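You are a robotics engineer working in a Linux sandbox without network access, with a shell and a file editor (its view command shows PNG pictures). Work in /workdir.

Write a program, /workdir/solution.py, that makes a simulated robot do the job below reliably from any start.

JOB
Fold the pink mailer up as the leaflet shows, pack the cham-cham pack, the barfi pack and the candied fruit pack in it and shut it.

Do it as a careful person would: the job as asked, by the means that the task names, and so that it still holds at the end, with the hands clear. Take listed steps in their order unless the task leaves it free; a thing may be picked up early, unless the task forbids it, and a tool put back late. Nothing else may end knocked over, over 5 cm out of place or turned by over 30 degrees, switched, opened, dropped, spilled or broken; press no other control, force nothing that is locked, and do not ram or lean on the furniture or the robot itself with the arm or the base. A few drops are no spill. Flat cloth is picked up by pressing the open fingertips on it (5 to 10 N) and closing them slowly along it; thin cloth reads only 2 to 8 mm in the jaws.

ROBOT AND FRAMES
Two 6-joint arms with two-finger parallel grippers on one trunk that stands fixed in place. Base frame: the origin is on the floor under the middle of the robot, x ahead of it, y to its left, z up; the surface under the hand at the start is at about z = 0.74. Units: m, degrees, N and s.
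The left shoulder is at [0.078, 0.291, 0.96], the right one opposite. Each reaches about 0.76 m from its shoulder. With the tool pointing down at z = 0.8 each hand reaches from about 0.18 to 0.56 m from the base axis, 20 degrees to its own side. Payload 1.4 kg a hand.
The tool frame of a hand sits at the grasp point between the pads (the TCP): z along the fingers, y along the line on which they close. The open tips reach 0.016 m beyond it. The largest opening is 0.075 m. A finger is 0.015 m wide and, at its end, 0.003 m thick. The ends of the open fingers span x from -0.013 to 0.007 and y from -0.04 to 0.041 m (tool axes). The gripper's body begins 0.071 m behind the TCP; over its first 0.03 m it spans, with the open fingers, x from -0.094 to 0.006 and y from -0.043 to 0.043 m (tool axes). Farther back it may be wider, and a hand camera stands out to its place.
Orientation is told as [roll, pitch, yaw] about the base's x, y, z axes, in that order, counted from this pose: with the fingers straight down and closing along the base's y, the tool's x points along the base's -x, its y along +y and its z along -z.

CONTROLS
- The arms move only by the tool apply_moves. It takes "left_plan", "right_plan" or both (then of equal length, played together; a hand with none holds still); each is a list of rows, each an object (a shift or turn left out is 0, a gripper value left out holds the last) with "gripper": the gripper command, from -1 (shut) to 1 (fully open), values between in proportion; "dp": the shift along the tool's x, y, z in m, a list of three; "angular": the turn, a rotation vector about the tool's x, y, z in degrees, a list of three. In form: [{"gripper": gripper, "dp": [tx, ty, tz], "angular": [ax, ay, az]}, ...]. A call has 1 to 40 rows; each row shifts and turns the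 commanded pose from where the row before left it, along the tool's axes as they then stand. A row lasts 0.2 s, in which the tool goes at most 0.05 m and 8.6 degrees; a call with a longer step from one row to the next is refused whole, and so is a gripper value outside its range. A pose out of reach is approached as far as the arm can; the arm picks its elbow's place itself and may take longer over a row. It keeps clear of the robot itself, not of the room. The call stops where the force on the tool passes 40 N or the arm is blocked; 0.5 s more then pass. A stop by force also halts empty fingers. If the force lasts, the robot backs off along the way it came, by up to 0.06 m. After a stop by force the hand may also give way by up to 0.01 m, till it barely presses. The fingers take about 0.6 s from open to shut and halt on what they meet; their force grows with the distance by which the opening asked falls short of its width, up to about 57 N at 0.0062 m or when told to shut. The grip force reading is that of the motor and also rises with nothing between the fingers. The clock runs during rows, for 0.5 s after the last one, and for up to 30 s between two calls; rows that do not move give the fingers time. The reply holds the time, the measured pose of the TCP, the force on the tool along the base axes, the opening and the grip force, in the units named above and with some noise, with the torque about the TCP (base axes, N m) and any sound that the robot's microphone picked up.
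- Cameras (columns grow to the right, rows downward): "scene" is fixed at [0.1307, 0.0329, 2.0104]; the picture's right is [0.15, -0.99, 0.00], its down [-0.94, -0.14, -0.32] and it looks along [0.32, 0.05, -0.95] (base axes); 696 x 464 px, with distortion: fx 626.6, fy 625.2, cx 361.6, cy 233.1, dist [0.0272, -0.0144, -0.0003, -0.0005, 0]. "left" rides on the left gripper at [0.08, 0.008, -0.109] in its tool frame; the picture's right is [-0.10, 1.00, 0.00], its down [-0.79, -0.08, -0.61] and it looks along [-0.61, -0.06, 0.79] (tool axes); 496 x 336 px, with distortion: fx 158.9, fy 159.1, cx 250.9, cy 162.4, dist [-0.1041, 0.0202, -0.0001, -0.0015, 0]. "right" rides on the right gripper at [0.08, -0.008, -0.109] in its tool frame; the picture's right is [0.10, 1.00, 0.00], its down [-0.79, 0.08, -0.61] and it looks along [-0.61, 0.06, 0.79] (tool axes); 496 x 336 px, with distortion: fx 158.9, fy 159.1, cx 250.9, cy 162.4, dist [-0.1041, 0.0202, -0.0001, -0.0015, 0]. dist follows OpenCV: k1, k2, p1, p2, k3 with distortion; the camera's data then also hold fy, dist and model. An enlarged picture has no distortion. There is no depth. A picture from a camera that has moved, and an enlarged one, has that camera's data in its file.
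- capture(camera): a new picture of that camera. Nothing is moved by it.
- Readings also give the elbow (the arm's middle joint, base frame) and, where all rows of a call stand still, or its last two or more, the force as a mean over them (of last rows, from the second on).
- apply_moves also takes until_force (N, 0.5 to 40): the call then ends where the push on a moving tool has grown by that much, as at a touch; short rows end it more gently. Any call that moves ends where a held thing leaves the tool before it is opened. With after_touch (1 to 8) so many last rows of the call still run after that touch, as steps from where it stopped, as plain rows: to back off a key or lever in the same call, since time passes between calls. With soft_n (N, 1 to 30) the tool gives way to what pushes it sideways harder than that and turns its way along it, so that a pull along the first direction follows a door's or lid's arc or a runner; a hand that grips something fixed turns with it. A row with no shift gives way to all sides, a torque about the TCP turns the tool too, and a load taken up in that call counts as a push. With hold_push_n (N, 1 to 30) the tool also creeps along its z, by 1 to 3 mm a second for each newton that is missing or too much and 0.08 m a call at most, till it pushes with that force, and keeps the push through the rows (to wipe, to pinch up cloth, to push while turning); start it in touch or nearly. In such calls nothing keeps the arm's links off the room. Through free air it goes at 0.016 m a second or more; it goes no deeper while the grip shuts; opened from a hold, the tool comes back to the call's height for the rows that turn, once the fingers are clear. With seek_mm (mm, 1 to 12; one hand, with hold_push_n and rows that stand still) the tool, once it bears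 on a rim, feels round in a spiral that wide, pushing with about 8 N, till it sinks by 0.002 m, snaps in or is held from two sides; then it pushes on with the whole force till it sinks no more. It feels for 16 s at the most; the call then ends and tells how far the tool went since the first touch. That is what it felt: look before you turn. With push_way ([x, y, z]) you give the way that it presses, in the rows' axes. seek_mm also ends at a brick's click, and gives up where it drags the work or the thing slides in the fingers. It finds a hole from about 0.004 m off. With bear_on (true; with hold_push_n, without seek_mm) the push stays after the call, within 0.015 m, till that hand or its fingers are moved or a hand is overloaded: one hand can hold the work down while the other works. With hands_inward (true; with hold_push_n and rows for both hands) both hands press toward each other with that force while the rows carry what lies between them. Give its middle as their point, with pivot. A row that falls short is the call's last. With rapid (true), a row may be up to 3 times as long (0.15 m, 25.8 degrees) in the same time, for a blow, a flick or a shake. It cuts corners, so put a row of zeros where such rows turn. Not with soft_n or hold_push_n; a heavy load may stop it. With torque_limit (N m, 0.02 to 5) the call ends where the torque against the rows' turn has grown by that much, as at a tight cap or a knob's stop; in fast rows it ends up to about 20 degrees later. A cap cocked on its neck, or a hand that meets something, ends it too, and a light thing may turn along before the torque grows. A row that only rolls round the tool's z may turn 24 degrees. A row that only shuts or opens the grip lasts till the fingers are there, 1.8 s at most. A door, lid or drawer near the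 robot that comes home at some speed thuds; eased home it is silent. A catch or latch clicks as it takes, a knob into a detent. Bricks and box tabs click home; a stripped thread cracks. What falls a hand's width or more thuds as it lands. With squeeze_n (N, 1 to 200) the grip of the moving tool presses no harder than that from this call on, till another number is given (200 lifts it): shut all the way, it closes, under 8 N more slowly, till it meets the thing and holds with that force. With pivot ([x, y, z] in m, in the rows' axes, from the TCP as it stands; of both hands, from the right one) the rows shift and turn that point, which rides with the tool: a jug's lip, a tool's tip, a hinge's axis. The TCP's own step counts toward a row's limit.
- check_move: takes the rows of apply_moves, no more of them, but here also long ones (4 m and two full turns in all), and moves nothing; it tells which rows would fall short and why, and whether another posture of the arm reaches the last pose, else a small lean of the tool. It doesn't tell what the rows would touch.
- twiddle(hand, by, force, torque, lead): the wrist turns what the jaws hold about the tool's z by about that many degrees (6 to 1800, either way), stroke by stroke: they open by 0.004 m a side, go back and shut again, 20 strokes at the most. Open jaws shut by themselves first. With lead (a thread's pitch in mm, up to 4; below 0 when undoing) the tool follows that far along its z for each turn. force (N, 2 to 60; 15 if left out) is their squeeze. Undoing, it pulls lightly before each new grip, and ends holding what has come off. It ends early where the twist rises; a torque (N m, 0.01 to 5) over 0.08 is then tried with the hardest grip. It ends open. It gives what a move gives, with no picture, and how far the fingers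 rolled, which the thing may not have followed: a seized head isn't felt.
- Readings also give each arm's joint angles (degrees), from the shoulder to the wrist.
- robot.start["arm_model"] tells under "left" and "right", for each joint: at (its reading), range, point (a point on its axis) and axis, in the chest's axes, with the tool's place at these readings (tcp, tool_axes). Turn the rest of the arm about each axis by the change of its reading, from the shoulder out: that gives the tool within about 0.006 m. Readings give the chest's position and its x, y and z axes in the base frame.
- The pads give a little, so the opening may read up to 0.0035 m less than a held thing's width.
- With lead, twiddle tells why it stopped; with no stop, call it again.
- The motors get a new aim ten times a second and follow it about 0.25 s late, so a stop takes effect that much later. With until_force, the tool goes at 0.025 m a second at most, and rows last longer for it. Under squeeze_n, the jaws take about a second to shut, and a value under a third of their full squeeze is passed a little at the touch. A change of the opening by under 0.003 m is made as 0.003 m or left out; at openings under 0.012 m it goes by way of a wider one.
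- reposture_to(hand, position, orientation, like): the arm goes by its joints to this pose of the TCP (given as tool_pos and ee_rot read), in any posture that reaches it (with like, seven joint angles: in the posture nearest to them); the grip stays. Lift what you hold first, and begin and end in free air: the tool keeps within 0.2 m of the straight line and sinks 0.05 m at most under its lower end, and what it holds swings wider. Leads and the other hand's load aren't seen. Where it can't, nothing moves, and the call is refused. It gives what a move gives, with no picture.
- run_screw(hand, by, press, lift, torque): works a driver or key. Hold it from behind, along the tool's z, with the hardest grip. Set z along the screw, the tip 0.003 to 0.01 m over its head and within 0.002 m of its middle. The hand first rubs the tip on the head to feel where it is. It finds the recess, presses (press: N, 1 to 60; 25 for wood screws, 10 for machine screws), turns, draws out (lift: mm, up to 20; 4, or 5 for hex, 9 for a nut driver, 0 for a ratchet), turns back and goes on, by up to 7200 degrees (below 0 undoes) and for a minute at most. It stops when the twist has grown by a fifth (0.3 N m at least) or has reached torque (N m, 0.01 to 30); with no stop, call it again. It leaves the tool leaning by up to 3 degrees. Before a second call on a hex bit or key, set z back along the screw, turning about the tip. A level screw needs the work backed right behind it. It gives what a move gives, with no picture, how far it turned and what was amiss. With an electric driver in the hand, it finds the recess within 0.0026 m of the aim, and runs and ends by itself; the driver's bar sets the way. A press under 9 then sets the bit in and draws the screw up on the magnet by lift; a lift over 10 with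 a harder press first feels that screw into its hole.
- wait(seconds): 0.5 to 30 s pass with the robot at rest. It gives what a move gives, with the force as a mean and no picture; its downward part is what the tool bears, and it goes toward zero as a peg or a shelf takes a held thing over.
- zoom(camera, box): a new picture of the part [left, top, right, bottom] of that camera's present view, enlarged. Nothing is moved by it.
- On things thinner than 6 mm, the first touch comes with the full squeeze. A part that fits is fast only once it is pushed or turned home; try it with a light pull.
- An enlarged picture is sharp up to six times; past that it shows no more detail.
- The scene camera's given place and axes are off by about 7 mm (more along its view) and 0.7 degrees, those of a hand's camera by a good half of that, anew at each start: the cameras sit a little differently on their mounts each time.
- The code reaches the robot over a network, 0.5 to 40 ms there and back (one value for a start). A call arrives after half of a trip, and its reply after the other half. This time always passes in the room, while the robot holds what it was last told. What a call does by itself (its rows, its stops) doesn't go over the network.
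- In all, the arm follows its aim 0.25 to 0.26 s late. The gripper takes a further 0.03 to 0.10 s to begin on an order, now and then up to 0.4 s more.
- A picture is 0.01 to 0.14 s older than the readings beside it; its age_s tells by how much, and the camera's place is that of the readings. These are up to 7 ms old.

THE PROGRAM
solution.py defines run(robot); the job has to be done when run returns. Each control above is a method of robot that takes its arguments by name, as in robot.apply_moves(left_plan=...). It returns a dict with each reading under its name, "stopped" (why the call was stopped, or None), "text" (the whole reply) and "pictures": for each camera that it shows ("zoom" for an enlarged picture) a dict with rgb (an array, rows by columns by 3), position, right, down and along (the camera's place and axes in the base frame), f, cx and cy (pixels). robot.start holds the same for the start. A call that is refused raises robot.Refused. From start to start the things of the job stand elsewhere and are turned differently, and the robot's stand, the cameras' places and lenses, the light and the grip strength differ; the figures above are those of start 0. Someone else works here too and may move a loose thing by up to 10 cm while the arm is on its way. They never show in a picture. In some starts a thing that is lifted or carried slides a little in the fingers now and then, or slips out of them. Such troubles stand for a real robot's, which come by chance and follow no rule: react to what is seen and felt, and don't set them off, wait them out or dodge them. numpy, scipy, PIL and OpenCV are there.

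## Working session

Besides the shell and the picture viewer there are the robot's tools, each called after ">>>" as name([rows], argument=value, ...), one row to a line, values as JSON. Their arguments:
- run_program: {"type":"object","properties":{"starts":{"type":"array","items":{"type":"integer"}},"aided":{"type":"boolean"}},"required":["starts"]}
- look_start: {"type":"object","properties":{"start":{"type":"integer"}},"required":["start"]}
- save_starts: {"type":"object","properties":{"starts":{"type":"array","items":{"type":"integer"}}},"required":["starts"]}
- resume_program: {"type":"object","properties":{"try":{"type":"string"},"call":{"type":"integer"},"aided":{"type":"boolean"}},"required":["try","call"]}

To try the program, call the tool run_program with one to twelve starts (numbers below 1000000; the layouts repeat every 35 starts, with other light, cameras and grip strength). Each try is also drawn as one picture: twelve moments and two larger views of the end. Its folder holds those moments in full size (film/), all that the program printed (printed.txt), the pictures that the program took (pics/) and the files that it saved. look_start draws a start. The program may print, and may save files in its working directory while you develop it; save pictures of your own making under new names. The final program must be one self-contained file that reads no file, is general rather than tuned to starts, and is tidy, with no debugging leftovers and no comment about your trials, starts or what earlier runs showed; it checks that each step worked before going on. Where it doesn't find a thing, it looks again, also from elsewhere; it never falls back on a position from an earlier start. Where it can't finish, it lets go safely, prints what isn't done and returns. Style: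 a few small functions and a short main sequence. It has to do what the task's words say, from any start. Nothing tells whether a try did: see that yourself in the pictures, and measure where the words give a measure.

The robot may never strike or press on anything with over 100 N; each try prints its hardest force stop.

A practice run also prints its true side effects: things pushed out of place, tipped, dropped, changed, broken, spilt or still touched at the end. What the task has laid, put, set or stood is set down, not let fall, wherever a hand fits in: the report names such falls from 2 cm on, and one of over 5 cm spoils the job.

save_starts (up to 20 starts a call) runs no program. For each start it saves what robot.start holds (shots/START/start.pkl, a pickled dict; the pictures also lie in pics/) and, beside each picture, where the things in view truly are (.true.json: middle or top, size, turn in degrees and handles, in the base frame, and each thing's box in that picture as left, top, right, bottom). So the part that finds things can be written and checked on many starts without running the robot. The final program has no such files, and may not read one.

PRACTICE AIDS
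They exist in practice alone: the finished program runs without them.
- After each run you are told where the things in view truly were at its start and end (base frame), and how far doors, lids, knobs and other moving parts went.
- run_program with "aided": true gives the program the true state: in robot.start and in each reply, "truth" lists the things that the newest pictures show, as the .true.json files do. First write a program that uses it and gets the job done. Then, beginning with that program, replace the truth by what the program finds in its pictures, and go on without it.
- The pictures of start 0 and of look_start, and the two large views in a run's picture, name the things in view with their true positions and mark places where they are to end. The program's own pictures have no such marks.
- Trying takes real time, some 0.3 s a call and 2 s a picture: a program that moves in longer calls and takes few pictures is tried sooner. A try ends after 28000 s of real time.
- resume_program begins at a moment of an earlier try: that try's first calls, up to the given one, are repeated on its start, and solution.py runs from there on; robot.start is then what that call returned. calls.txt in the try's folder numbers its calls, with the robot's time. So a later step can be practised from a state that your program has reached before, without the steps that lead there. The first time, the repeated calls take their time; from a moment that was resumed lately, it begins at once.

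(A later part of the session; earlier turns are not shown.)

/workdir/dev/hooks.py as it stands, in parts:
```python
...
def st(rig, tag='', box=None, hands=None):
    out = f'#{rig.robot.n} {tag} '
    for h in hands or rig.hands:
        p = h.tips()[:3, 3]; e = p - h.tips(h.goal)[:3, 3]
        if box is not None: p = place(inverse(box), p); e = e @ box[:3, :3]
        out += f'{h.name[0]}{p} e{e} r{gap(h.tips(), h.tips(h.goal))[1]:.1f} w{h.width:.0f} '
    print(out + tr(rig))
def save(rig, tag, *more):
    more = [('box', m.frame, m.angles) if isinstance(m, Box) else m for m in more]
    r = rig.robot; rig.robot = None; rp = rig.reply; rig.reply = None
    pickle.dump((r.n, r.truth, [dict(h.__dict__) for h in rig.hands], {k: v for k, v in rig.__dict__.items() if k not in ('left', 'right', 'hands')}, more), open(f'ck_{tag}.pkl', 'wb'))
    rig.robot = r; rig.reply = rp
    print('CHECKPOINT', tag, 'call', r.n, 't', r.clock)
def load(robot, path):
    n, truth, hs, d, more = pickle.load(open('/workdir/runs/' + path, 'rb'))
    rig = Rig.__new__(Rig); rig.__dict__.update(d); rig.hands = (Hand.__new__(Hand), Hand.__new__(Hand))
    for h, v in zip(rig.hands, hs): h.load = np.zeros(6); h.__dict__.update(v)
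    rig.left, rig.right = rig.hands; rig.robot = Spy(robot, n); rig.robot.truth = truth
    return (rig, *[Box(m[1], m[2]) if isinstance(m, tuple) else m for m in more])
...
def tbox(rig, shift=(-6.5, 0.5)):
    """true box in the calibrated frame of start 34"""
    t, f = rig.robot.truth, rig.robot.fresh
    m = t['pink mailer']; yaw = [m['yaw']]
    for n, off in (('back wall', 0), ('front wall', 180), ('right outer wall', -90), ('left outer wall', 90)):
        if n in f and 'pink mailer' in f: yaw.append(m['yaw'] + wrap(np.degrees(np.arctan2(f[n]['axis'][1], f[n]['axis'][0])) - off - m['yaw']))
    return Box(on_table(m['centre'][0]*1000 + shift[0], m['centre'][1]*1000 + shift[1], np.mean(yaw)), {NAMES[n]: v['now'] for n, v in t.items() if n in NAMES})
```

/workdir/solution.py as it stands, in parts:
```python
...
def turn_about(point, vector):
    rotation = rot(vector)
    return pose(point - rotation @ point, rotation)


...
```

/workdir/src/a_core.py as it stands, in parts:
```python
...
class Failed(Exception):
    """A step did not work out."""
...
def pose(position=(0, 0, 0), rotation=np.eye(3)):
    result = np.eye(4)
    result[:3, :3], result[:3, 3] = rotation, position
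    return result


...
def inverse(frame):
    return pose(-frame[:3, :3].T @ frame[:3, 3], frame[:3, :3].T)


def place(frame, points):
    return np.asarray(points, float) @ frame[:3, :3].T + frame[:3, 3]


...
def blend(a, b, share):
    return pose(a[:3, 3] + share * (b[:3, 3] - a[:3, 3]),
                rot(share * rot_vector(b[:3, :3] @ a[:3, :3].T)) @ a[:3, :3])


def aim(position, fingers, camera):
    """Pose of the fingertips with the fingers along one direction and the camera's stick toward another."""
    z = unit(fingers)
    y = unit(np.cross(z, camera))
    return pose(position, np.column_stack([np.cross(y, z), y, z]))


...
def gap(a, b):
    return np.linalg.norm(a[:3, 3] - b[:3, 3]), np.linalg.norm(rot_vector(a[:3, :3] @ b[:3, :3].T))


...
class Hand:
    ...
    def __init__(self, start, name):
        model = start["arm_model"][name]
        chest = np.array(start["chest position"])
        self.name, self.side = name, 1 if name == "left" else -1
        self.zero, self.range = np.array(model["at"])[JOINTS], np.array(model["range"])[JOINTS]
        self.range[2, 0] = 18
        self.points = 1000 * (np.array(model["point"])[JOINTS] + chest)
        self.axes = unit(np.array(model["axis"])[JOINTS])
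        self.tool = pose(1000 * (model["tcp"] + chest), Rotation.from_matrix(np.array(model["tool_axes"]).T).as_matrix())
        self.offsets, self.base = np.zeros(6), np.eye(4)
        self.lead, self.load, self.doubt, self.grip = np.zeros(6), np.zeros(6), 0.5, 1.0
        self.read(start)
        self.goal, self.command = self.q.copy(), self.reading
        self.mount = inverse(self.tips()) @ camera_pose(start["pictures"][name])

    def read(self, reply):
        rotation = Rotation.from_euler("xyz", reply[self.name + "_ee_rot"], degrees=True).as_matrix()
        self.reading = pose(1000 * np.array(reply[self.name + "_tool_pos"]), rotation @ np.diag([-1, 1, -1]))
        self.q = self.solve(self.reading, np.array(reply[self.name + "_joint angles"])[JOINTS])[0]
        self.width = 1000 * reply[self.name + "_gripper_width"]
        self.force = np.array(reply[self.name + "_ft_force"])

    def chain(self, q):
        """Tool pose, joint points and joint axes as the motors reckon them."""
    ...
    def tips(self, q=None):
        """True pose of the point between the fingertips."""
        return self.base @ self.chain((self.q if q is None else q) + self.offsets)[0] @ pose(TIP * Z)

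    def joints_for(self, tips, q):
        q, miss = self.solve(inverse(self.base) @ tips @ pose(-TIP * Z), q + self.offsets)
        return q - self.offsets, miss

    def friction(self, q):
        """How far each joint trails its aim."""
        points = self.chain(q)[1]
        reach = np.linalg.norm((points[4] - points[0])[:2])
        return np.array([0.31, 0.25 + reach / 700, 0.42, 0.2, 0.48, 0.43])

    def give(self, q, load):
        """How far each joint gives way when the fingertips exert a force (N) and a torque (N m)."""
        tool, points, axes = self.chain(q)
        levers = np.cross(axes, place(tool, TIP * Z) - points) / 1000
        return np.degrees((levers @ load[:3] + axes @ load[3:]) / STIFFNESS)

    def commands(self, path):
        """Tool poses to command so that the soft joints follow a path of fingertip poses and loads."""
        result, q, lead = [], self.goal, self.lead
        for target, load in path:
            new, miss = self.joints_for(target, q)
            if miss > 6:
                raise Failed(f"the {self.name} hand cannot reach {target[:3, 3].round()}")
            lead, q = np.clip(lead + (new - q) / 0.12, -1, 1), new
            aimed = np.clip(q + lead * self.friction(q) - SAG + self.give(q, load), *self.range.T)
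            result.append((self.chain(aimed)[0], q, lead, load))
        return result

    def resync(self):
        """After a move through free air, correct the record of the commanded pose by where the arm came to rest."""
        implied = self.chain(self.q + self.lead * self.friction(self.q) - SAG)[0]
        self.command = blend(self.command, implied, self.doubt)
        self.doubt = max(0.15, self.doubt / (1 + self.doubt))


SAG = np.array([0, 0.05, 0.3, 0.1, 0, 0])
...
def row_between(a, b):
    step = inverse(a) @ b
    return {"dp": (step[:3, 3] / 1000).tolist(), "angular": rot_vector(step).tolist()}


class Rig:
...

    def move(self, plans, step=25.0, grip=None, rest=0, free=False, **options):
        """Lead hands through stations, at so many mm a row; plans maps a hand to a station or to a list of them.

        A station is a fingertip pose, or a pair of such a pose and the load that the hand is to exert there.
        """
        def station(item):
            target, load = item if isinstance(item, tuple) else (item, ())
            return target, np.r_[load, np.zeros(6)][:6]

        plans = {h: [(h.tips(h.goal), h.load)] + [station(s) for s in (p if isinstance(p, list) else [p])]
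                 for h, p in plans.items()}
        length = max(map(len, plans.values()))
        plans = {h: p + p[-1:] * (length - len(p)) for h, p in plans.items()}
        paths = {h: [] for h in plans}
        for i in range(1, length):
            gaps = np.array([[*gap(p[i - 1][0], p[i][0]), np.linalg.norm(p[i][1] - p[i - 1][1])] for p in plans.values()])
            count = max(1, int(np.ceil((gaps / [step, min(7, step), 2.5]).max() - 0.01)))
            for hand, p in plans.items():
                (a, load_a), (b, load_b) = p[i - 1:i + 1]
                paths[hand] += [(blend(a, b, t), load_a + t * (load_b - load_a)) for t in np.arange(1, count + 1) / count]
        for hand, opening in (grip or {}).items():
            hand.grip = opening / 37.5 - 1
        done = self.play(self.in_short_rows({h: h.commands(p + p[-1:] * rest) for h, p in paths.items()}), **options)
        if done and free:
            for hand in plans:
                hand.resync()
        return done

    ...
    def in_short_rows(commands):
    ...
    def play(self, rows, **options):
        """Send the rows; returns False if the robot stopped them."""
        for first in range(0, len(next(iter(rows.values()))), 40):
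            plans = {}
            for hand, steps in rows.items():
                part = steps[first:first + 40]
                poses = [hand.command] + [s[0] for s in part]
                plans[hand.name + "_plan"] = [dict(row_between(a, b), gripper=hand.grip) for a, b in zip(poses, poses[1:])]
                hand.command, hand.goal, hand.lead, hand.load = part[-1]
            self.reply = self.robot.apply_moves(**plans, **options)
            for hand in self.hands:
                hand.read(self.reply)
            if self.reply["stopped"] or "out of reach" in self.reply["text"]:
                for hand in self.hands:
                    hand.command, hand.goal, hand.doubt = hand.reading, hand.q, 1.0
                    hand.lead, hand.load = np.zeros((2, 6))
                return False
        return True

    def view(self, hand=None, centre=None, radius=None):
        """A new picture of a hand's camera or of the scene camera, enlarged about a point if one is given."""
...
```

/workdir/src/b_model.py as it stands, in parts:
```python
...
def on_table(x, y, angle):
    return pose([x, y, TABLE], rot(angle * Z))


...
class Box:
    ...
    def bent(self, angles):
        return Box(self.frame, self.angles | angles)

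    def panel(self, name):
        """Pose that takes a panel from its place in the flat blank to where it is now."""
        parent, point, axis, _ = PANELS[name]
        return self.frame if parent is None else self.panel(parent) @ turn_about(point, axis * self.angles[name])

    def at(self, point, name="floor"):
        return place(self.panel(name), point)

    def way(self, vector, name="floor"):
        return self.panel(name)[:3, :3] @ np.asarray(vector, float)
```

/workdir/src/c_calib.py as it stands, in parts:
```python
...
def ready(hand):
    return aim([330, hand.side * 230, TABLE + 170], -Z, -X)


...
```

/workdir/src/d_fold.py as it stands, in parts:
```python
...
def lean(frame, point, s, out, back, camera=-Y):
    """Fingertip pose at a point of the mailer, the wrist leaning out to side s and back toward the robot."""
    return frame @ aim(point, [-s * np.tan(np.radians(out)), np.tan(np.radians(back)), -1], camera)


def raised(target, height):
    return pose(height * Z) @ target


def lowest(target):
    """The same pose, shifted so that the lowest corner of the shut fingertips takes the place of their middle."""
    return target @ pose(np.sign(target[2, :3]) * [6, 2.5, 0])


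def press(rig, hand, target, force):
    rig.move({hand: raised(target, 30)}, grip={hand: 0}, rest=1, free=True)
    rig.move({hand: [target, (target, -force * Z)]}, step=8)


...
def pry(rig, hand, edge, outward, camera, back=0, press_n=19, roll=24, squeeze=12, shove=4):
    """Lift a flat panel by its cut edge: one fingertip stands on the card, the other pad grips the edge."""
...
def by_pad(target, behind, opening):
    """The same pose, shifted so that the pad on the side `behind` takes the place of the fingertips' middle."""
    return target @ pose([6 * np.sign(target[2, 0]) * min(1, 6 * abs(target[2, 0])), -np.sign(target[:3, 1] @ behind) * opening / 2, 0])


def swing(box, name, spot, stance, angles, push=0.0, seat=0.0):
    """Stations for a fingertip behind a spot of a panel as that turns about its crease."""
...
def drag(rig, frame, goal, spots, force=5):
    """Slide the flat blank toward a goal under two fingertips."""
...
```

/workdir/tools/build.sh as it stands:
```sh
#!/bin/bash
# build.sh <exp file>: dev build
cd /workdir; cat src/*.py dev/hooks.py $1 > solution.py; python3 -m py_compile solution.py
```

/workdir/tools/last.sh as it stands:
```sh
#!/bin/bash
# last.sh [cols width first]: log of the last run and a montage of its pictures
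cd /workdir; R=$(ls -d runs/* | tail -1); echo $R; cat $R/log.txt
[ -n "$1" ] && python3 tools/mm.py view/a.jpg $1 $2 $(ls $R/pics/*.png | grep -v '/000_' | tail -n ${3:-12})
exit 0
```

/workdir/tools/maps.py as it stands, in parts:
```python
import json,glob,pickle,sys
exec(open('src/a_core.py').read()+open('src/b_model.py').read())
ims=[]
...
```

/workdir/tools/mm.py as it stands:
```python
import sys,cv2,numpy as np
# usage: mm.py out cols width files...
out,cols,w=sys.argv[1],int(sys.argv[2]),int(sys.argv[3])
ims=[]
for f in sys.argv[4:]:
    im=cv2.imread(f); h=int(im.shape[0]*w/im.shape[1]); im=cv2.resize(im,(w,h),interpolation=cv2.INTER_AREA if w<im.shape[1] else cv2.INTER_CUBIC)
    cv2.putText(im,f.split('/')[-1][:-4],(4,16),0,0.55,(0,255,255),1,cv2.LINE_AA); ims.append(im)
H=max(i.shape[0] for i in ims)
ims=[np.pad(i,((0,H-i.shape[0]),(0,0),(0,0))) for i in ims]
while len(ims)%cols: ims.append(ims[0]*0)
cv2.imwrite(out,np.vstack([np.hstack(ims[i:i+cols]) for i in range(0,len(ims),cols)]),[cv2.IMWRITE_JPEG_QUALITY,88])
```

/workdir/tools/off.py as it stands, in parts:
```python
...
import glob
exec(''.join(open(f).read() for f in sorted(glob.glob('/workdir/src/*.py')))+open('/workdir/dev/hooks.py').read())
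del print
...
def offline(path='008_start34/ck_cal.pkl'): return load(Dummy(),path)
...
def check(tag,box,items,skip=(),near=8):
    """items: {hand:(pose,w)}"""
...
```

```bash
cd /workdir
cat > dev/e23.py <<'E'
def exp(robot):
    rig,b=load(robot,'035_start34/ck_front.pkl'); L,R=rig.hands
    g=lambda F,z: lean(F,[35,-55,z],1,10,4,X)
    rig.move({R:g(b.frame,80),L:ready(L)},grip={R:45},free=True); rig.move({R:g(b.frame,35)},step=12); rig.move({R:g(b.frame,35)},grip={R:0},rest=3)
    G=on_table(380,0,-90)
    rig.move({R:g(G,35)},step=10,rest=1); rig.move({R:g(G,35)},grip={R:45},rest=2); rig.move({R:g(G,85)},free=True); st(rig,'carried',G)
    b=tbox(rig)
    for s,h,o in((1,R,L),(-1,L,R)):
        pry(rig,h,b.at([s*133.5,74,0]),b.way(s*X),b.way(-Y),10,roll=26,shove=2); b=tbox(rig)
        E=('back ear',s); B=b.frame; W=b.way
        f=lambda p,a: by_pad(lean(B,p,s,np.clip(60-a*0.5,12,36),5),W(s*X),26)
        H=lowest(lean(B,[-s*35,80,3],-s,22,5))
        rig.move({h:f([s*145,74,40],0),o:raised(H,70)},grip={o:0,h:26},step=30,free=True)
        press(rig,o,H,10)
        def both(path): return {h:path,o:[(H,-10*Z-F*[1,1,0]) for T,F in path]}
        rig.move({h:[f([s*141,74,1.5],0),(f([s*127,74,1.5],0),W([-2.5*s,0,0]))]},step=8); st(rig,'under',B,[h])
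        rig.move(both(swing(b,E,(s*(85+39),74),f,[12,24,36,50,70,90,110,130,145,157],1.5,2)),step=8); st(rig,'over',B)
        rig.robot.wait(seconds=8)
        rig.move(both(swing(b,E,(s*(85+39),74),f,[140,120,100,82])),step=12)
        rig.move({k:[k.tips(k.goal),raised(k.tips(k.goal),50),raised(k.tips(k.goal),80)] for k in rig.hands},step=15); st(rig,'done',B); b=tbox(rig)
        rig.move({k:ready(k) for k in rig.hands},step=35,free=True)
    b=tbox(rig); save(rig,'bears',b)
    for s,h,o in((1,R,L),(-1,L,R)):
        E=('front ear',s); B=b.frame
        H=lowest(lean(B,[-s*130,10,3],-s,15,0))
        def G(a,up=0): return raised(b.bent({E:a,'front':88}).panel(E)@aim([s*119,-76,1.5],Y,-s*X),up)
        rig.move({h:G(8,45),o:raised(H,80)},grip={o:0,h:40},step=30,free=True)
        press(rig,o,H,10)
        rig.move({h:G(8)},step=12); rig.move({h:G(8)},grip={h:0},rest=3); st(rig,'grip',B)
        for aa in ((20,40,60,80),(100,120,140,160)):
            rig.move({h:[G(a) for a in aa]},step=8,rest=1); st(rig,str(aa[-1]),B)
        rig.robot.wait(seconds=8)
        rig.move({h:[G(a) for a in(140,120,97)]},step=12); rig.move({h:G(97)},grip={h:25},rest=2)
        rig.move({k:[k.tips(k.goal),raised(k.tips(k.goal),50),raised(k.tips(k.goal),80)] for k in rig.hands},step=15); st(rig,'done',B); b=tbox(rig)
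        rig.move({k:ready(k) for k in rig.hands},step=35,free=True)
    b=tbox(rig); rig.view(R); rig.view(L); rig.view(None,place(B,[0,60,0]),270)
    save(rig,'ears',b)
E
tools/build.sh dev/e23.py
```

```text
(no output)
```

>>> resume_program(try="035_start34", call=62, aided=true)

```text
start 34: the program ran to its end; ended at 262 s after 63 calls; force stops 0; side effects: none; picture: runs/036_start34/film.png
truly, at the start (base frame, m): pink mailer middle [0.412, -0.018, 0.741], turned -97.0 degrees; cham-cham pack middle [0.368, -0.308, 0.752], turned -166.0 degrees; pink mailer inside top [0.416, -0.018, 0.743], turned -97.0 degrees; barfi pack middle [0.47, 0.261, 0.75], turned 16.0 degrees; candied fruit pack middle [0.538, -0.327, 0.75], turned 36.0 degrees; pink mailer left front ear middle [0.347, 0.099, 0.741], turned to -0.0 degrees (shut 90.0, open 0.0); pink mailer front wall middle [0.333, -0.007, 0.741], turned to 0.0 degrees (shut 90.0, open 0.0); pink mailer left outer wall middle [0.427, 0.099, 0.741], turned to -0.0 degrees (shut 90.0, open 0.0); pink mailer left wall top middle [0.431, 0.131, 0.741], turned to -0.0 degrees (shut 90.0, open 0.0); pink mailer left inner wall middle [0.435, 0.162, 0.741], turned to -0.0 degrees (shut 90.0, open 0.0); pink mailer right front ear middle [0.321, -0.114, 0.741], turned to -0.0 degrees (shut 90.0, open 0.0); pink mailer left back ear middle [0.504, 0.079, 0.741], turned to 0.0 degrees (shut 90.0, open 0.0); pink mailer right inner wall middle [0.39, -0.197, 0.741], turned to -0.0 degrees (shut 90.0, open 0.0); pink mailer right wall top middle [0.394, -0.166, 0.741], turned to -0.0 degrees (shut 90.0, open 0.0); pink mailer right outer wall middle [0.398, -0.134, 0.741], turned to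 -0.0 degrees (shut 90.0, open 0.0); pink mailer back wall middle [0.492, -0.028, 0.741], turned to -0.0 degrees (shut 90.0, open 0.0)
truly, at the end (base frame, m): pink mailer middle [0.39, 0.005, 0.742], turned -90.0 degrees; cham-cham pack middle [0.368, -0.308, 0.752], turned -166.0 degrees; pink mailer inside top [0.394, 0.005, 0.743], turned -90.0 degrees; barfi pack middle [0.47, 0.261, 0.75], turned 16.0 degrees; candied fruit pack middle [0.538, -0.327, 0.75], turned 36.0 degrees; pink mailer left inner wall middle [0.389, 0.187, 0.742], turned to -0.0 degrees (shut 90.0, open 0.0); pink mailer right inner wall middle [0.39, -0.176, 0.742], turned to -0.0 degrees (shut 90.0, open 0.0); pink mailer left wall top middle [0.389, 0.155, 0.742], turned to 0.2 degrees (shut 90.0, open 0.0); pink mailer left front ear middle [0.358, 0.089, 0.771], turned to 92.0 degrees (shut 90.0, open 0.0); pink mailer right wall top middle [0.39, -0.145, 0.742], turned to 0.2 degrees (shut 90.0, open 0.0); pink mailer right front ear middle [0.358, -0.079, 0.771], turned to 91.5 degrees (shut 90.0, open 0.0); pink mailer left outer wall middle [0.389, 0.123, 0.742], turned to 0.0 degrees (shut 90.0, open 0.0); pink mailer right outer wall middle [0.39, -0.112, 0.742], turned to -0.0 degrees (shut 90.0, open 0.0); pink mailer left back ear middle [0.469, 0.088, 0.764], turned to 95.2 degrees (shut 90.0, open 0.0); steel leg sleeve middle [0.372, -0.427, 0.773], turned -90.0 degrees; brass pillar sleeve middle [0.424, -0.427, 0.789], turned -90.0 degrees
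truly, parts that move: pink mailer left front ear turns from 90 (shut) to 0 (open) degrees: -0 at the start, -14.2 to 154.8 on the way, 92 at the end; pink mailer front wall turns from 90 (shut) to 0 (open) degrees: 0 at the start, 0 to 141.6 on the way, 84.1 at the end; pink mailer left outer wall turns from 90 (shut) to 0 (open) degrees: -0 at the start, -0 to 1.4 on the way, 0 at the end; pink mailer left wall top turns from 90 (shut) to 0 (open) degrees: -0 at the start, -0 to 0.2 on the way, 0.2 at the end; pink mailer left inner wall turns from 90 (shut) to 0 (open) degrees: -0 at the start, -0 to -0 on the way, -0 at the end; pink mailer right front ear turns from 90 (shut) to 0 (open) degrees: -0 at the start, -14.2 to 154.1 on the way, 91.5 at the end; pink mailer left back ear turns from 90 (shut) to 0 (open) degrees: 0 at the start, 0 to 160.2 on the way, 95.2 at the end; pink mailer right inner wall turns from 90 (shut) to 0 (open) degrees: -0 at the start, -0 to -0 on the way, -0 at the end
```

```bash
cd /workdir && tools/last.sh 3 600 3
```

```text
runs/036_start34
#68 carried l[-229.7  -48.7  172.7] e[0.3 1.3 2.7] r0.6 w0 r[ 33.6 -51.8  87.3] e[-1.4  3.2  2.3] r0.6 w45 [386 -1 742 y-90 t0] F84 lfe-1 rfe-1
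#71 squeezed r[ 448.8 -103.6  740.2] e[-4.7 -3.2 -1.5] r1.8 w68 [386 -4 742 y-90 t0] F84 rfe-1
#72 rolled r[ 450.4 -100.6  754.3] e[-3.1 -5.3 -2.3] r2.1 w45 [386 1 742 y-90 t0] F84 rbe14 rfe-1
#74 off r[454.5 -97.7 802.7] e[ 1.   0.7 -0. ] r0.2 w75 [386 4 741 y-90 t0] F84 lfe-1 rbe14 rfe-1
#78 under r[111.7  76.3  11.7] e[-4.9  0.3  2.4] r0.8 w26 [386 4 742 y-90 t0] rbe16 rfe-1
#79 over l[-32.9  84.7   3.3] e[-0.1 -1.3 -1.1] r0.5 w0 r[38.  77.4 19.2] e[ 1.   0.4 -1.9] r0.1 w26 [386 4 742 y-90 t0] F84 rbe163
#82 done l[-29.5  86.8  86.6] e[3.4 0.8 2.2] r0.7 w0 r[ 80.4  78.4 123.9] e[ 0.7  1.6 -0.4] r0.3 w26 [386 4 742 y-90 t0] F84 rbe97 rfe-1
#86 squeezed l[449.5 109.7 738.5] e[-4.   5.3 -3.2] r2.2 w65 [386 7 742 y-90 t0] F84 lfe-1 rbe97
#87 rolled l[451.3 102.4 755.5] e[-2.2  3.1 -1. ] r1.0 w57 [386 6 742 y-90 t0] F84 lbe34 lfe-1 rbe97
#89 off l[453.1 102.8 803.6] e[-0.4  0.4  0.9] r0.2 w75 [386 5 741 y-90 t0] F84 lbe12 lfe-1 rbe97
#93 under l[-112.9   76.5   12.4] e[3.7 0.5 3.2] r0.7 w26 [386 5 742 y-90 t0] lbe15 lfe-1 rbe97
#94 over l[-37.7  77.   20.1] e[-0.6 -0.  -1. ] r0.2 w26 r[32.4 83.7  4. ] e[-0.5 -2.3 -0.4] r0.8 w0 [386 5 742 y-90 t0] F84 lbe159 rbe97
#97 done l[-80.3  78.  123.9] e[-0.6  1.2 -0.4] r0.3 w26 r[31.9 86.5 86.3] e[-1.   0.5  2. ] r1.0 w0 [386 5 742 y-90 t0] F84 lbe95 rbe97
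CHECKPOINT bears call 98 t 197.7
#103 grip l[-128.5    9.     2.5] e[-0.9 -1.  -1.1] r0.4 w0 r[119.2 -49.4  25.2] e[ 0.6 -1.8 -0.9] r0.6 w2 [386 5 742 y-90 t0] F88 lbe95 lfe-1 rbe97 rfe8
#104 80 l[-128.5    9.     2.5] e[-0.9 -1.  -1.1] r0.4 w0 r[ 91.7 -20.1  26.8] e[ 0.8 -1.2 -0.3] r0.4 w2 [386 5 742 y-90 t0] F89 lbe95 lfe-1 rbe97 rfe80
#105 160 l[-128.5    8.8    2.6] e[-0.9 -1.2 -1.1] r0.3 w0 r[ 54.8 -35.   30.9] e[1.8 5.7 4.5] r3.9 w2 [388 5 744 y-89 t1] F87 lbe95 lfe-1 lo1 rbe97 rfe154
#109 done l[-126.3   12.5   84.2] e[1.3 2.5 0.6] r0.6 w0 r[ 81.2 -16.3 106.1] e[ 0.4  2.3 -1. ] r0.3 w25 [388 5 742 y-89 t0] F84 lbe95 lfe-1 rbe97 rfe92
#115 grip l[-118.1  -48.7   25.9] e[ 0.6 -1.1 -0.3] r0.5 w2 r[129.5   8.1   2.8] e[ 2.  -1.9 -0.8] r0.6 w0 [388 5 742 y-89 t0] F88 lbe95 lfe8 rbe97 rfe92
#116 80 l[-91.4 -20.2  26.9] e[-0.4 -1.3 -0.3] r0.4 w2 r[129.5   8.1   2.8] e[ 2.  -1.9 -0.8] r0.6 w0 [388 5 742 y-89 t0] F89 lbe95 lfe80 rbe97 rfe92
#117 160 l[-54.6 -36.8  29.7] e[-1.6  3.9  3.3] r3.4 w2 r[129.4   7.9   2.8] e[ 1.8 -2.1 -0.8] r0.6 w0 [390 5 743 y-90 t1] F87 lbe95 lfe155 rbe97 rfe92 ro1
#121 done l[-81.4 -16.1 107.2] e[-0.5  2.6  0. ] r0.4 w25 r[128.1  10.3  84.3] e[0.5 0.3 0.6] r0.6 w0 [390 5 742 y-90 t0] F84 lbe95 lfe92 rbe97 rfe92
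CHECKPOINT ears call 125 t 261.5
real 223.82 cpu 1.66
```

View /workdir/view/a.jpg

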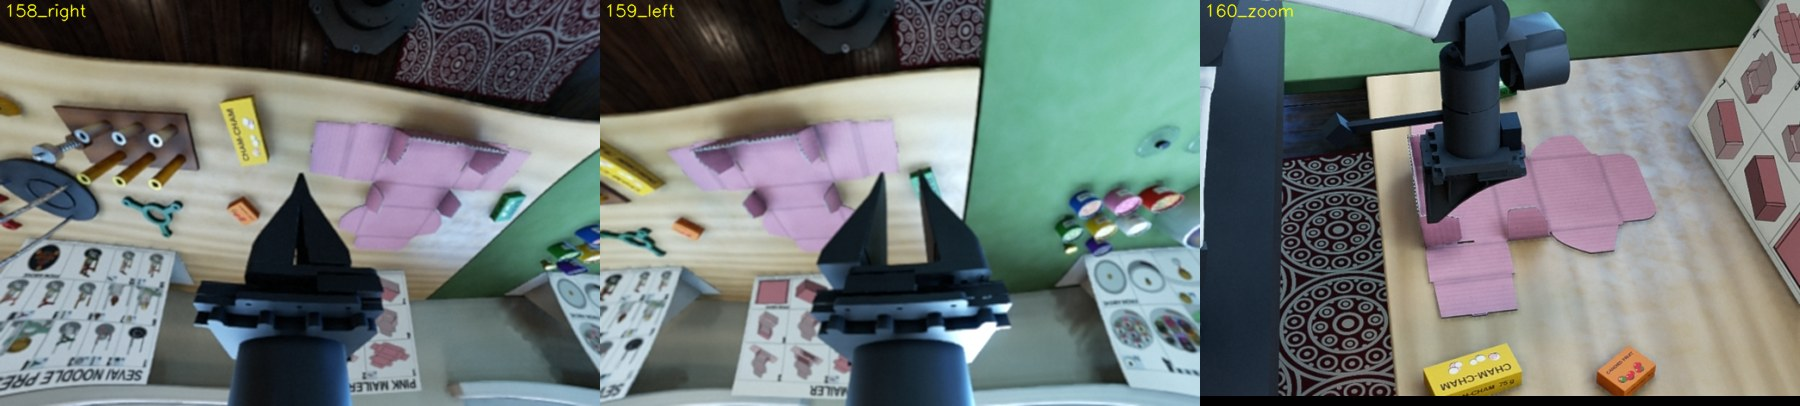

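```bash
cd /workdir
python3 - <<'E'
p='src/a_core.py'; s=open(p).read()
old=s[s.index('    def commands(self, path):'):s.index('    def resync')]
new='''    def commands(self, path):
        """Tool poses to command so that the soft joints follow a path of fingertip poses, loads and openings."""
        result, q, lead = [], self.goal, self.lead
        for target, load, opening in path:
            new, miss = self.joints_for(target, q)
            if miss > 6:
                raise Failed(f"the {self.name} hand cannot reach {target[:3, 3].round()}")
            lead, q = np.clip(lead + (new - q) / 0.12, -1, 1), new
            aimed = np.clip(q + lead * self.friction(q) - SAG + self.give(q, load), *self.range.T)
            result.append((self.chain(aimed)[0], q, lead, load, opening))
        return result

'''
s=s.replace(old,new)
old=s[s.index('    def move(self'):s.index('        if done and free')]
new='''    def move(self, plans, step=25.0, grip=None, rest=0, free=False, **options):
        """Lead hands through stations, at so many mm a row; plans maps a hand to a station or to a list of them.

        A station is a fingertip pose, or a tuple of such a pose, the load that the hand is to exert there and
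        perhaps its opening.
        """
        def station(hand, target, load=(), opening=None):
            return target, np.r_[load, np.zeros(6)][:6], hand.opening if opening is None else opening

        for hand, opening in (grip or {}).items():
            hand.opening = opening
        plans = {h: [station(h, h.tips(h.goal), h.load)] + [station(h, *(s if isinstance(s, tuple) else [s]))
                                                            for s in (p if isinstance(p, list) else [p])]
                 for h, p in plans.items()}
        length = max(map(len, plans.values()))
        plans = {h: p + p[-1:] * (length - len(p)) for h, p in plans.items()}
        paths = {h: [] for h in plans}
        for i in range(1, length):
            gaps = np.array([[*gap(p[i - 1][0], p[i][0]), np.linalg.norm(p[i][1] - p[i - 1][1])] for p in plans.values()])
            count = max(1, int(np.ceil((gaps / [step, min(7, step), 2.5]).max() - 0.01)))
            for hand, p in plans.items():
                (a, *from_a), (b, *to_b) = p[i - 1:i + 1]
                paths[hand] += [(blend(a, b, t), *(x + t * (y - x) for x, y in zip(from_a, to_b)))
                                for t in np.arange(1, count + 1) / count]
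        done = self.play(self.in_short_rows({h: h.commands(p + p[-1:] * rest) for h, p in paths.items()}), **options)
'''
s=s.replace(old,new)
s=s.replace('''                poses = [hand.command] + [s[0] for s in part]
                plans[hand.name + "_plan"] = [dict(row_between(a, b), gripper=hand.grip) for a, b in zip(poses, poses[1:])]
                hand.command, hand.goal, hand.lead, hand.load = part[-1]
''','''                plans[hand.name + "_plan"] = [dict(row_between(before, s[0]), gripper=s[-1] / 37.5 - 1)
                                              for before, s in zip([hand.command] + [s[0] for s in part], part)]
                hand.command, hand.goal, hand.lead, hand.load, hand.opening = part[-1]
''')
s=s.replace("self.doubt, self.grip = np.zeros(6), np.zeros(6), 0.5, 1.0","self.doubt, self.opening = np.zeros(6), np.zeros(6), 0.5, 75.0")
open(p,'w').write(s)
p='dev/hooks.py'; s=open(p).read()
s=s.replace("h.load = np.zeros(6); h.__dict__.update(v)","h.load = np.zeros(6); h.opening = 37.5*(v.get('grip',0)+1); h.__dict__.update(v)")
open(p,'w').write(s)
E
cat > /tmp/t2.py <<'E'
exec(open('/workdir/tools/off.py').read())
rig,b=offline('036_start34/ck_ears.pkl'); L,R=rig.hands; F=b.frame
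b=b.bent({('back ear',1):90,('back ear',-1):90,('front ear',1):90,('front ear',-1):90})
def ear(s,al,psi,along=30,out=33):
    p=place(inverse(F)@b.bent({'back':al}).panel('back'),[s*85,51.5+along,out+1.5]); return lean(F,p,s,0,psi)
sk=[('back ear',-1),('back ear',1)]
for al in(0,45): check(f'L{al}',b.bent({'back':al}),{L:(ear(-1,al,al,24,30),3)},skip=sk)
check('both45',b.bent({'back':45}),{L:(ear(-1,45,45,24,30),3),R:(ear(1,45,-5),40)},skip=sk)
check('both45',b.bent({'back':45}),{L:(ear(-1,45,45,24,30),3),R:(ear(1,45,5),40)},skip=sk)
check('both45',b.bent({'back':45}),{L:(ear(-1,45,45,24,30),3),R:(ear(1,45,15),40)},skip=sk)
check('both30',b.bent({'back':30}),{L:(ear(-1,30,30,24,30),3),R:(ear(1,30,-10),40)},skip=sk)
for al,psi in((60,15),(75,30),(90,45),(90,50)): check(f'R{al}',b.bent({'back':al}),{R:(ear(1,al,psi),3)},skip=sk)
bb=b.bent({'back':90})
for psi in(25,30,35,40):
  A=lean(F,[-85,5,15],-1,0,psi)
  check(f'A{psi}',bb,{L:(A,3),R:(ear(1,90,45),3)},skip=sk+[('front ear',-1)])
A=lean(F,[-85,6,15],-1,0,32)
for o,t,i,out,w in((0,0,0,38,0),(45,5,5,38,0),(90,8,8,15,0),(90,50,8,10,0),(90,90,0,0,0),(90,90,0,0,50),(90,90,45,0,40),(90,90,90,0,10)):
    b2=bb.bent({('outer',1):o,('top',1):t,('inner',1):i}); p=place(inverse(F)@b2.panel(('inner',1)),[196,-8,-3]); p[2]=max(p[2],1); p[0]+=w/2
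    check(f'{o} {t} {i}',b2,{R:(lean(F,p,1,out,33),w),L:(A,3)},skip=sk+[('front ear',-1)])
E
python3 /tmp/t2.py
```

```text
L0: l[26, 60, 58, 61, 90, 23]
L45: l[38, 28, 126, -13, 115, 26]
both45: l[38, 28, 126, -13, 115, 26] r[28, 60, 56, 67, 88, 24] lid:carriage2 (wing, 1):carriage2 hands body/carriage 75
both45: l[38, 28, 126, -13, 115, 26] r[30, 49, 75, 51, 93, 26] hands body/carriage 73
both45: l[38, 28, 126, -13, 115, 26] r[32, 41, 90, 36, 98, 27] hands body/carriage 72
both30: l[33, 33, 109, 12, 105, 27] r[26, 72, 34, 82, 86, 22] hands body/carriage 73
R60: r[32, 39, 93, 34, 98, 28]
R75: r[37, 30, 114, 11, 108, 30]
R90: r[43, 28, 130, -15, 119, 30] (front ear, 1):finger2
R90: r[45, 28, 134, -23, 122, 29] table:camera32 (front ear, 1):finger0
A25: l[36, 32, 116, 10, 104, 31] lid:finger0 (wing, -1):finger0 r[43, 28, 130, -15, 119, 30] (front ear, 1):finger2 hands wrist/wrist 49
A30: l[38, 30, 121, 3, 107, 31] lid:finger0 (wing, -1):finger0 r[43, 28, 130, -15, 119, 30] (front ear, 1):finger2 hands wrist/wrist 37
A35: l[39, 29, 126, -4, 111, 31] lid:carriage5 (wing, -1):carriage5 r[43, 28, 130, -15, 119, 30] (front ear, 1):finger2 hands wrist/wrist 34
A40: l[41, 29, 130, -12, 115, 31] r[43, 28, 130, -15, 119, 30] (front ear, 1):finger2 hands wrist/wrist 36
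0 0 0: r[1, 32, 144, -30, 57, 16] (inner, 1):finger4 l[38, 30, 123, 0, 109, 31] lid:finger0 (wing, -1):finger0 hands carriage/body 246
45 5 5: r[8, 12, 142, -12, 61, 23] (inner, 1):finger0 l[38, 30, 123, 0, 109, 31] lid:finger0 (wing, -1):finger0 hands body/wrist 202
90 8 8: r[36, 10, 127, 8, 98, 34] (inner, 1):finger4 l[38, 30, 123, 0, 109, 31] lid:finger0 (wing, -1):finger0 hands body/wrist 81
90 50 8: r[42, 18, 120, 10, 105, 38] l[38, 30, 123, 0, 109, 31] lid:finger0 (wing, -1):finger0 hands body/wrist 47
90 90 0: r[47, 27, 112, 16, 114, 38] l[38, 30, 123, 0, 109, 31] lid:finger0 (wing, -1):finger0 hands wrist/wrist 22
90 90 0: r[44, 23, 118, 13, 112, 36] l[38, 30, 123, 0, 109, 31] lid:finger0 (wing, -1):finger0 hands wrist/wrist 35
90 90 45: r[44, 28, 121, 6, 112, 35] (front ear, 1):finger2 (outer, 1):finger0 (top, 1):finger0 (inner, 1):finger5 l[38, 30, 123, 0, 109, 31] lid:finger0 (wing, -1):finger0 hands wrist/wrist 23
90 90 90: r[42, 29, 124, 0, 111, 34] (front ear, 1):finger0 (outer, 1):finger0 (top, 1):finger0 (inner, 1):finger3 l[38, 30, 123, 0, 109, 31] lid:finger0 (wing, -1):finger0 hands wrist/wrist 17
```

```bash
cd /workdir && cat > dev/e24.py <<'E'
def exp(robot):
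    rig,b=load(robot,'036_start34/ck_ears.pkl'); L,R=rig.hands
    F=b.frame; W=b.way
    def ear(s,al,psi,along,out,up=0):
        p=place(inverse(F)@b.bent({'back':al}).panel('back'),[s*85,51.5+along,out+1.5]); return lean(F,p,s,0,psi)@pose(-up*Z)
    def loaded(T,al,M,P=5):
        c=b.at([0,51.5,1.5]); f=-P*Z; tq=(np.cross(c-T[:3,3],f)@W(X)+M)*W(X)
        return T,np.r_[f,tq/1000]
    rig.move({L:ear(-1,0,0,24,28,40)},grip={L:36},free=True); rig.move({L:ear(-1,0,0,24,28)},step=12); rig.move({L:ear(-1,0,0,24,28)},grip={L:0},rest=3); st(rig,'gripL',F,[L])
    rig.move({L:[loaded(ear(-1,a,a,24,28),a,M) for a,M in((10,250),(20,350),(30,250),(45,180))]},step=7,rest=1); st(rig,'45',F,[L])
    rig.move({R:ear(1,45,8,30,33,45)},grip={R:36},free=True); rig.move({R:ear(1,45,8,30,33)},step=12); rig.move({R:ear(1,45,8,30,33)},grip={R:0},rest=3); st(rig,'gripR',F)
    rig.move({L:ear(-1,45,45,24,28),R:loaded(ear(1,45,8,30,33),45,170)},grip={L:36},rest=1); rig.move({L:ear(-1,45,45,24,28,40)}); 
    rig.move({L:lean(F,[-130,-10,110],-1,10,35)},free=True); st(rig,'Loff',F)
    rig.move({R:[loaded(ear(1,a,a-37,30,33),a,170) for a in(55,65,75,85,90)]},step=7,rest=1); st(rig,'90',F)
    save(rig,'back90',b)
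    A=lean(F,[-85,10,18],-1,0,42)
    rig.move({L:A@pose(-55*Z)},grip={L:36},free=True); rig.move({L:A},step=12); rig.move({L:A},grip={L:0},rest=3); st(rig,'gripA',F)
    T=R.tips(R.goal); rig.move({R:T},grip={R:25},rest=2); rig.move({R:[T@pose(-45*Z),lean(F,[200,-8,90],1,30,33)]},free=True); st(rig,'Roff',F)
    rig.view(R); rig.view(None,place(F,[0,60,0]),270)
    save(rig,'held',b)
E
tools/build.sh dev/e24.py
```

```text
(no output)
```

>>> resume_program(try="036_start34", call=125, aided=true)

```text
start 34: the program ran to its end; ended at 288 s after 18 calls; force stops 0; side effects: sweet box left front ear is still touched; sweet box left back ear is still touched; picture: runs/037_start34/film.png
truly, at the start (base frame, m): pink mailer middle [0.412, -0.018, 0.741], turned -97.0 degrees; cham-cham pack middle [0.368, -0.308, 0.752], turned -166.0 degrees; pink mailer inside top [0.416, -0.018, 0.743], turned -97.0 degrees; barfi pack middle [0.47, 0.261, 0.75], turned 16.0 degrees; candied fruit pack middle [0.538, -0.327, 0.75], turned 36.0 degrees; pink mailer left front ear middle [0.347, 0.099, 0.741], turned to -0.0 degrees (shut 90.0, open 0.0); pink mailer front wall middle [0.333, -0.007, 0.741], turned to 0.0 degrees (shut 90.0, open 0.0); pink mailer left outer wall middle [0.427, 0.099, 0.741], turned to -0.0 degrees (shut 90.0, open 0.0); pink mailer left wall top middle [0.431, 0.131, 0.741], turned to -0.0 degrees (shut 90.0, open 0.0); pink mailer left inner wall middle [0.435, 0.162, 0.741], turned to -0.0 degrees (shut 90.0, open 0.0); pink mailer right front ear middle [0.321, -0.114, 0.741], turned to -0.0 degrees (shut 90.0, open 0.0); pink mailer left back ear middle [0.504, 0.079, 0.741], turned to 0.0 degrees (shut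 90.0, open 0.0); pink mailer right inner wall middle [0.39, -0.197, 0.741], turned to -0.0 degrees (shut 90.0, open 0.0); pink mailer right wall top middle [0.394, -0.166, 0.741], turned to -0.0 degrees (shut 90.0, open 0.0); pink mailer right outer wall middle [0.398, -0.134, 0.741], turned to -0.0 degrees (shut 90.0, open 0.0); pink mailer back wall middle [0.492, -0.028, 0.741], turned to -0.0 degrees (shut 90.0, open 0.0)
truly, at the end (base frame, m): pink mailer middle [0.388, 0.005, 0.742], turned -90.0 degrees; cham-cham pack middle [0.368, -0.308, 0.752], turned -166.0 degrees; pink mailer inside top [0.392, 0.005, 0.743], turned -90.0 degrees; barfi pack middle [0.47, 0.261, 0.75], turned 16.0 degrees; candied fruit pack middle [0.538, -0.327, 0.75], turned 36.0 degrees; pink mailer left back ear middle [0.417, 0.09, 0.77], turned to 90.5 degrees (shut 90.0, open 0.0); pink mailer left front ear middle [0.356, 0.09, 0.772], turned to 90.5 degrees (shut 90.0, open 0.0); pink mailer left outer wall middle [0.388, 0.123, 0.742], turned to 0.0 degrees (shut 90.0, open 0.0); pink mailer left wall top middle [0.389, 0.155, 0.742], turned to 0.2 degrees (shut 90.0, open 0.0); pink mailer back wall middle [0.439, 0.005, 0.771], turned to 89.4 degrees (shut 90.0, open 0.0); pink mailer left inner wall middle [0.389, 0.187, 0.742], turned to -0.0 degrees (shut 90.0, open 0.0); pink mailer left lid wing middle [0.44, 0.103, 0.85], turned to 1.1 degrees (shut 90.0, open 0.0); pink mailer front wall middle [0.333, 0.006, 0.77], turned to 83.8 degrees (shut 90.0, open 0.0); pink mailer right inner wall middle [0.387, -0.176, 0.742], turned to -0.0 degrees (shut 90.0, open 0.0); pink mailer right wall top middle [0.387, -0.145, 0.742], turned to 0.2 degrees (shut 90.0, open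 0.0); pink mailer right lid wing middle [0.439, -0.093, 0.85], turned to 0.6 degrees (shut 90.0, open 0.0)
truly, parts that move: pink mailer left front ear turns from 90 (shut) to 0 (open) degrees: -0 at the start, -0.9 to 154.8 on the way, 90.5 at the end; pink mailer front wall turns from 90 (shut) to 0 (open) degrees: 0 at the start, 0 to 89 on the way, 83.8 at the end; pink mailer left outer wall turns from 90 (shut) to 0 (open) degrees: -0 at the start, -0 to 1.4 on the way, 0 at the end; pink mailer left wall top turns from 90 (shut) to 0 (open) degrees: -0 at the start, -0 to 0.2 on the way, 0.2 at the end; pink mailer left inner wall turns from 90 (shut) to 0 (open) degrees: -0 at the start, -0 to -0 on the way, -0 at the end; pink mailer right front ear turns from 90 (shut) to 0 (open) degrees: -0 at the start, -0.9 to 154.1 on the way, 90.9 at the end; pink mailer left back ear turns from 90 (shut) to 0 (open) degrees: 0 at the start, 0 to 160.2 on the way, 90.5 at the end; pink mailer right inner wall turns from 90 (shut) to 0 (open) degrees: -0 at the start, -0 to -0 on the way, -0 at the end
```

```bash
cd /workdir && tools/last.sh 2 700 2
```

```text
runs/037_start34
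#128 gripL l[-84.1  73.   26.8] e[ 0.9 -2.5 -2.7] r0.4 w2 [390 5 742 y-90 t0] F84 lbe90 lfe92 lw1 rbe97
#129 45 l[-85.7  46.8  34.8] e[-0.7 -1.9 -3.5] r1.0 w2 [387 6 741 y-90 t0] B44 F84 lbe90 lfe92 lw1 rbe97 rfe92
#132 gripR l[-85.9  46.5  34.9] e[-0.9 -2.1 -3.4] r1.0 w2 r[86. 49. 44.] e[ 1.  -0.3 -2. ] r0.4 w2 [387 6 741 y-90 t0] B44 lbe90 lfe92 lw1 rbe91 rfe92
#135 Loff l[-127.6   -8.3  112. ] e[2.4 1.7 2. ] r0.7 w36 r[86.2 48.8 43.1] e[ 1.2 -0.5 -2.9] r0.4 w2 [387 6 741 y-90 t0] B44 lbe90 lfe92 rbe91 rfe92
#136 90 l[-128.6   -9.2  111.5] e[1.4 0.8 1.5] r0.4 w36 r[84.7 16.7 31.2] e[-0.3 -1.8 -0.3] r0.6 w2 [387 6 741 y-90 t0] B89 F84 lbe90 lfe92 lw1 rbe90 rfe91
CHECKPOINT back90 call 136 t 280.3
#139 gripA l[-87.2   7.5  15.9] e[-2.2 -2.5 -2.1] r0.7 w2 r[84.8 16.7 31.1] e[-0.2 -1.8 -0.4] r0.6 w2 [387 6 742 y-90 t0] B89 F84 lbe91 lfe91 rbe90 rfe91
#141 Roff l[-86.7   8.5  16.3] e[-1.7 -1.5 -1.7] r0.5 w2 r[201.7  -7.3  90.3] e[1.7 0.7 0.3] r0.4 w25 [388 5 742 y-90 t0] B89 F84 lbe90 lfe90 lw1
CHECKPOINT held call 143 t 287.9
real 55.4 cpu 0.71
```

View /workdir/view/a.jpg

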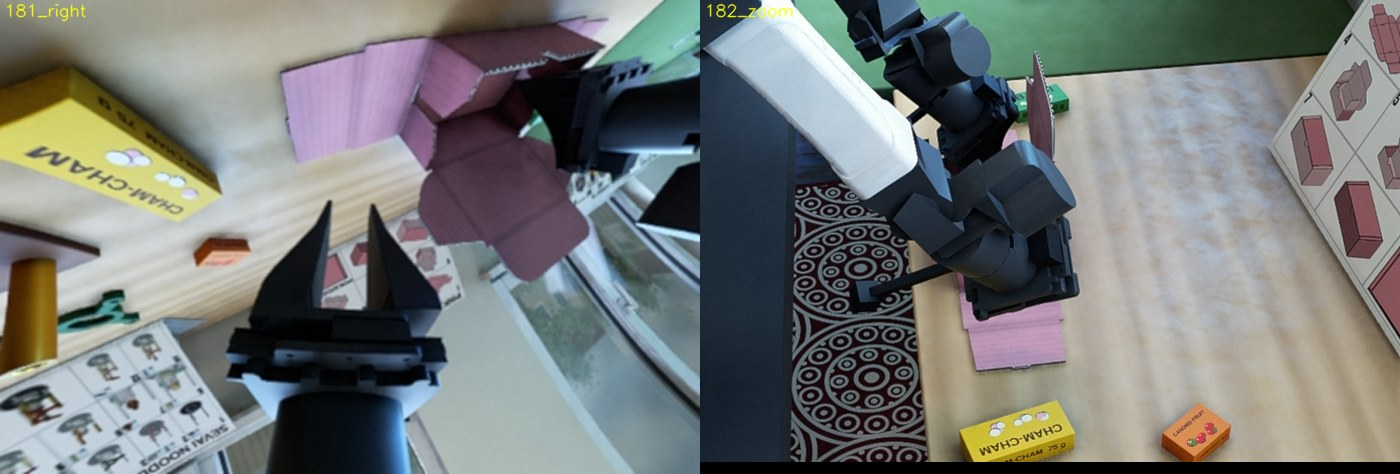

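```bash
cd /workdir && cat > dev/side.py <<'E'
def polar(centre, r, a):
    return np.array(centre) + r*np.array([np.cos(np.radians(a)), np.sin(np.radians(a))])
def side_roll(rig, F, s, h, o, A, back=33, v=-6):
    W=lambda x: F[:3,:3]@np.asarray(x,float)
    def station(p, out, force=(0,0), opening=0):
        T=lean(F,[s*p[0],v,p[1]],s,out,back)
        return T@pose([5,0,0])@pose(np.sign(T[:3,1]@W(s*X))*opening/2*Y), W([s*force[0],0,force[1]]), opening
    def held(roll, press=0):
        return turn_about(place(F,[-s*88,0,0]), W(-s*roll*Y))@A, -press*Z
    def lifting(a, push):
        d=max(a,67)
        p=polar(polar((88.3,1.5),122,a),-17,d); p=polar(p,5,d-90)
        return station(p,np.interp(a,[60,95],[32,22]),polar(polar((0,0),push,a+90),-np.interp(a,[20,60],[2.5,0]),a))
    def topping(a,push,opening=0,out=15):
        return station(polar(polar((86.5,60),45,a),3.5,a-90),out,polar((0,0),push,a+90),opening)
    def tucking(a,push,out):
        p=polar(polar((82,59.5),42,a),1.5,a-90)
        return station(p,out,polar((0,0),push,a+90),(96-p[0]))
    rig.move({o:held(8),h:station((228,40),32)},step=15,rest=1); st(rig,'tilted',F)
    rig.move({h:[station((222,16),32),station((200,14),32)]},step=12); st(rig,'under',F,[h])
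    rig.move({o:held(0,5),h:lifting(17,1.5)},step=8); st(rig,'flat',F)
    for aa in([(25,2),(35,1.5),(50,1.2)],[(65,1.2),(80,1.2),(92,1.2)]):
        rig.move({h:[lifting(*a) for a in aa]},step=12); st(rig,str(aa[-1]),F)
    rig.move({h:[topping(100,3,0,20),topping(115,4.5,0,18),topping(135,3)]},step=6); st(rig,'135',F)
    rig.move({h:[topping(135,3,45),topping(150,2.5,52,12),topping(165,2.5,56,10),topping(180,2.5,58,10)]},step=6); st(rig,'180',F)
    for aa in([(190,4,10),(205,4.5,10)],[(220,3,8),(235,2.5,6)],[(250,2.5,3),(260,2.5,0)]):
        rig.move({h:[tucking(*a) for a in aa]},step=5,rest=1); st(rig,str(aa[-1]),F)
    rig.view(h)
    T=lean(F,[s*85,v,17],s,0,back)@pose([5,0,0])
    rig.move({h:T},grip={h:0},rest=4); st(rig,'squeezed',F)
    rig.move({h:T},grip={h:30},rest=3); st(rig,'opened',F)
    rig.move({h:[T@pose(-60*Z),lean(F,[s*160,v,110],s,10,back)]},free=True); st(rig,'off',F)
    rig.view(h)
E
cat > dev/e25.py <<'E'
def exp(robot):
    rig,b=load(robot,'037_start34/ck_held.pkl'); L,R=rig.hands
    F=b.frame; A=L.tips(L.goal)
    side_roll(rig,F,1,R,L,A)
    save(rig,'side1',b)
E
cat > tools/build.sh <<'E'
#!/bin/bash
# build.sh <exp files>: dev build
cd /workdir; cat src/*.py dev/hooks.py "$@" > solution.py; python3 -m py_compile solution.py
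E
tools/build.sh dev/side.py dev/e25.py
```

```text
(no output)
```

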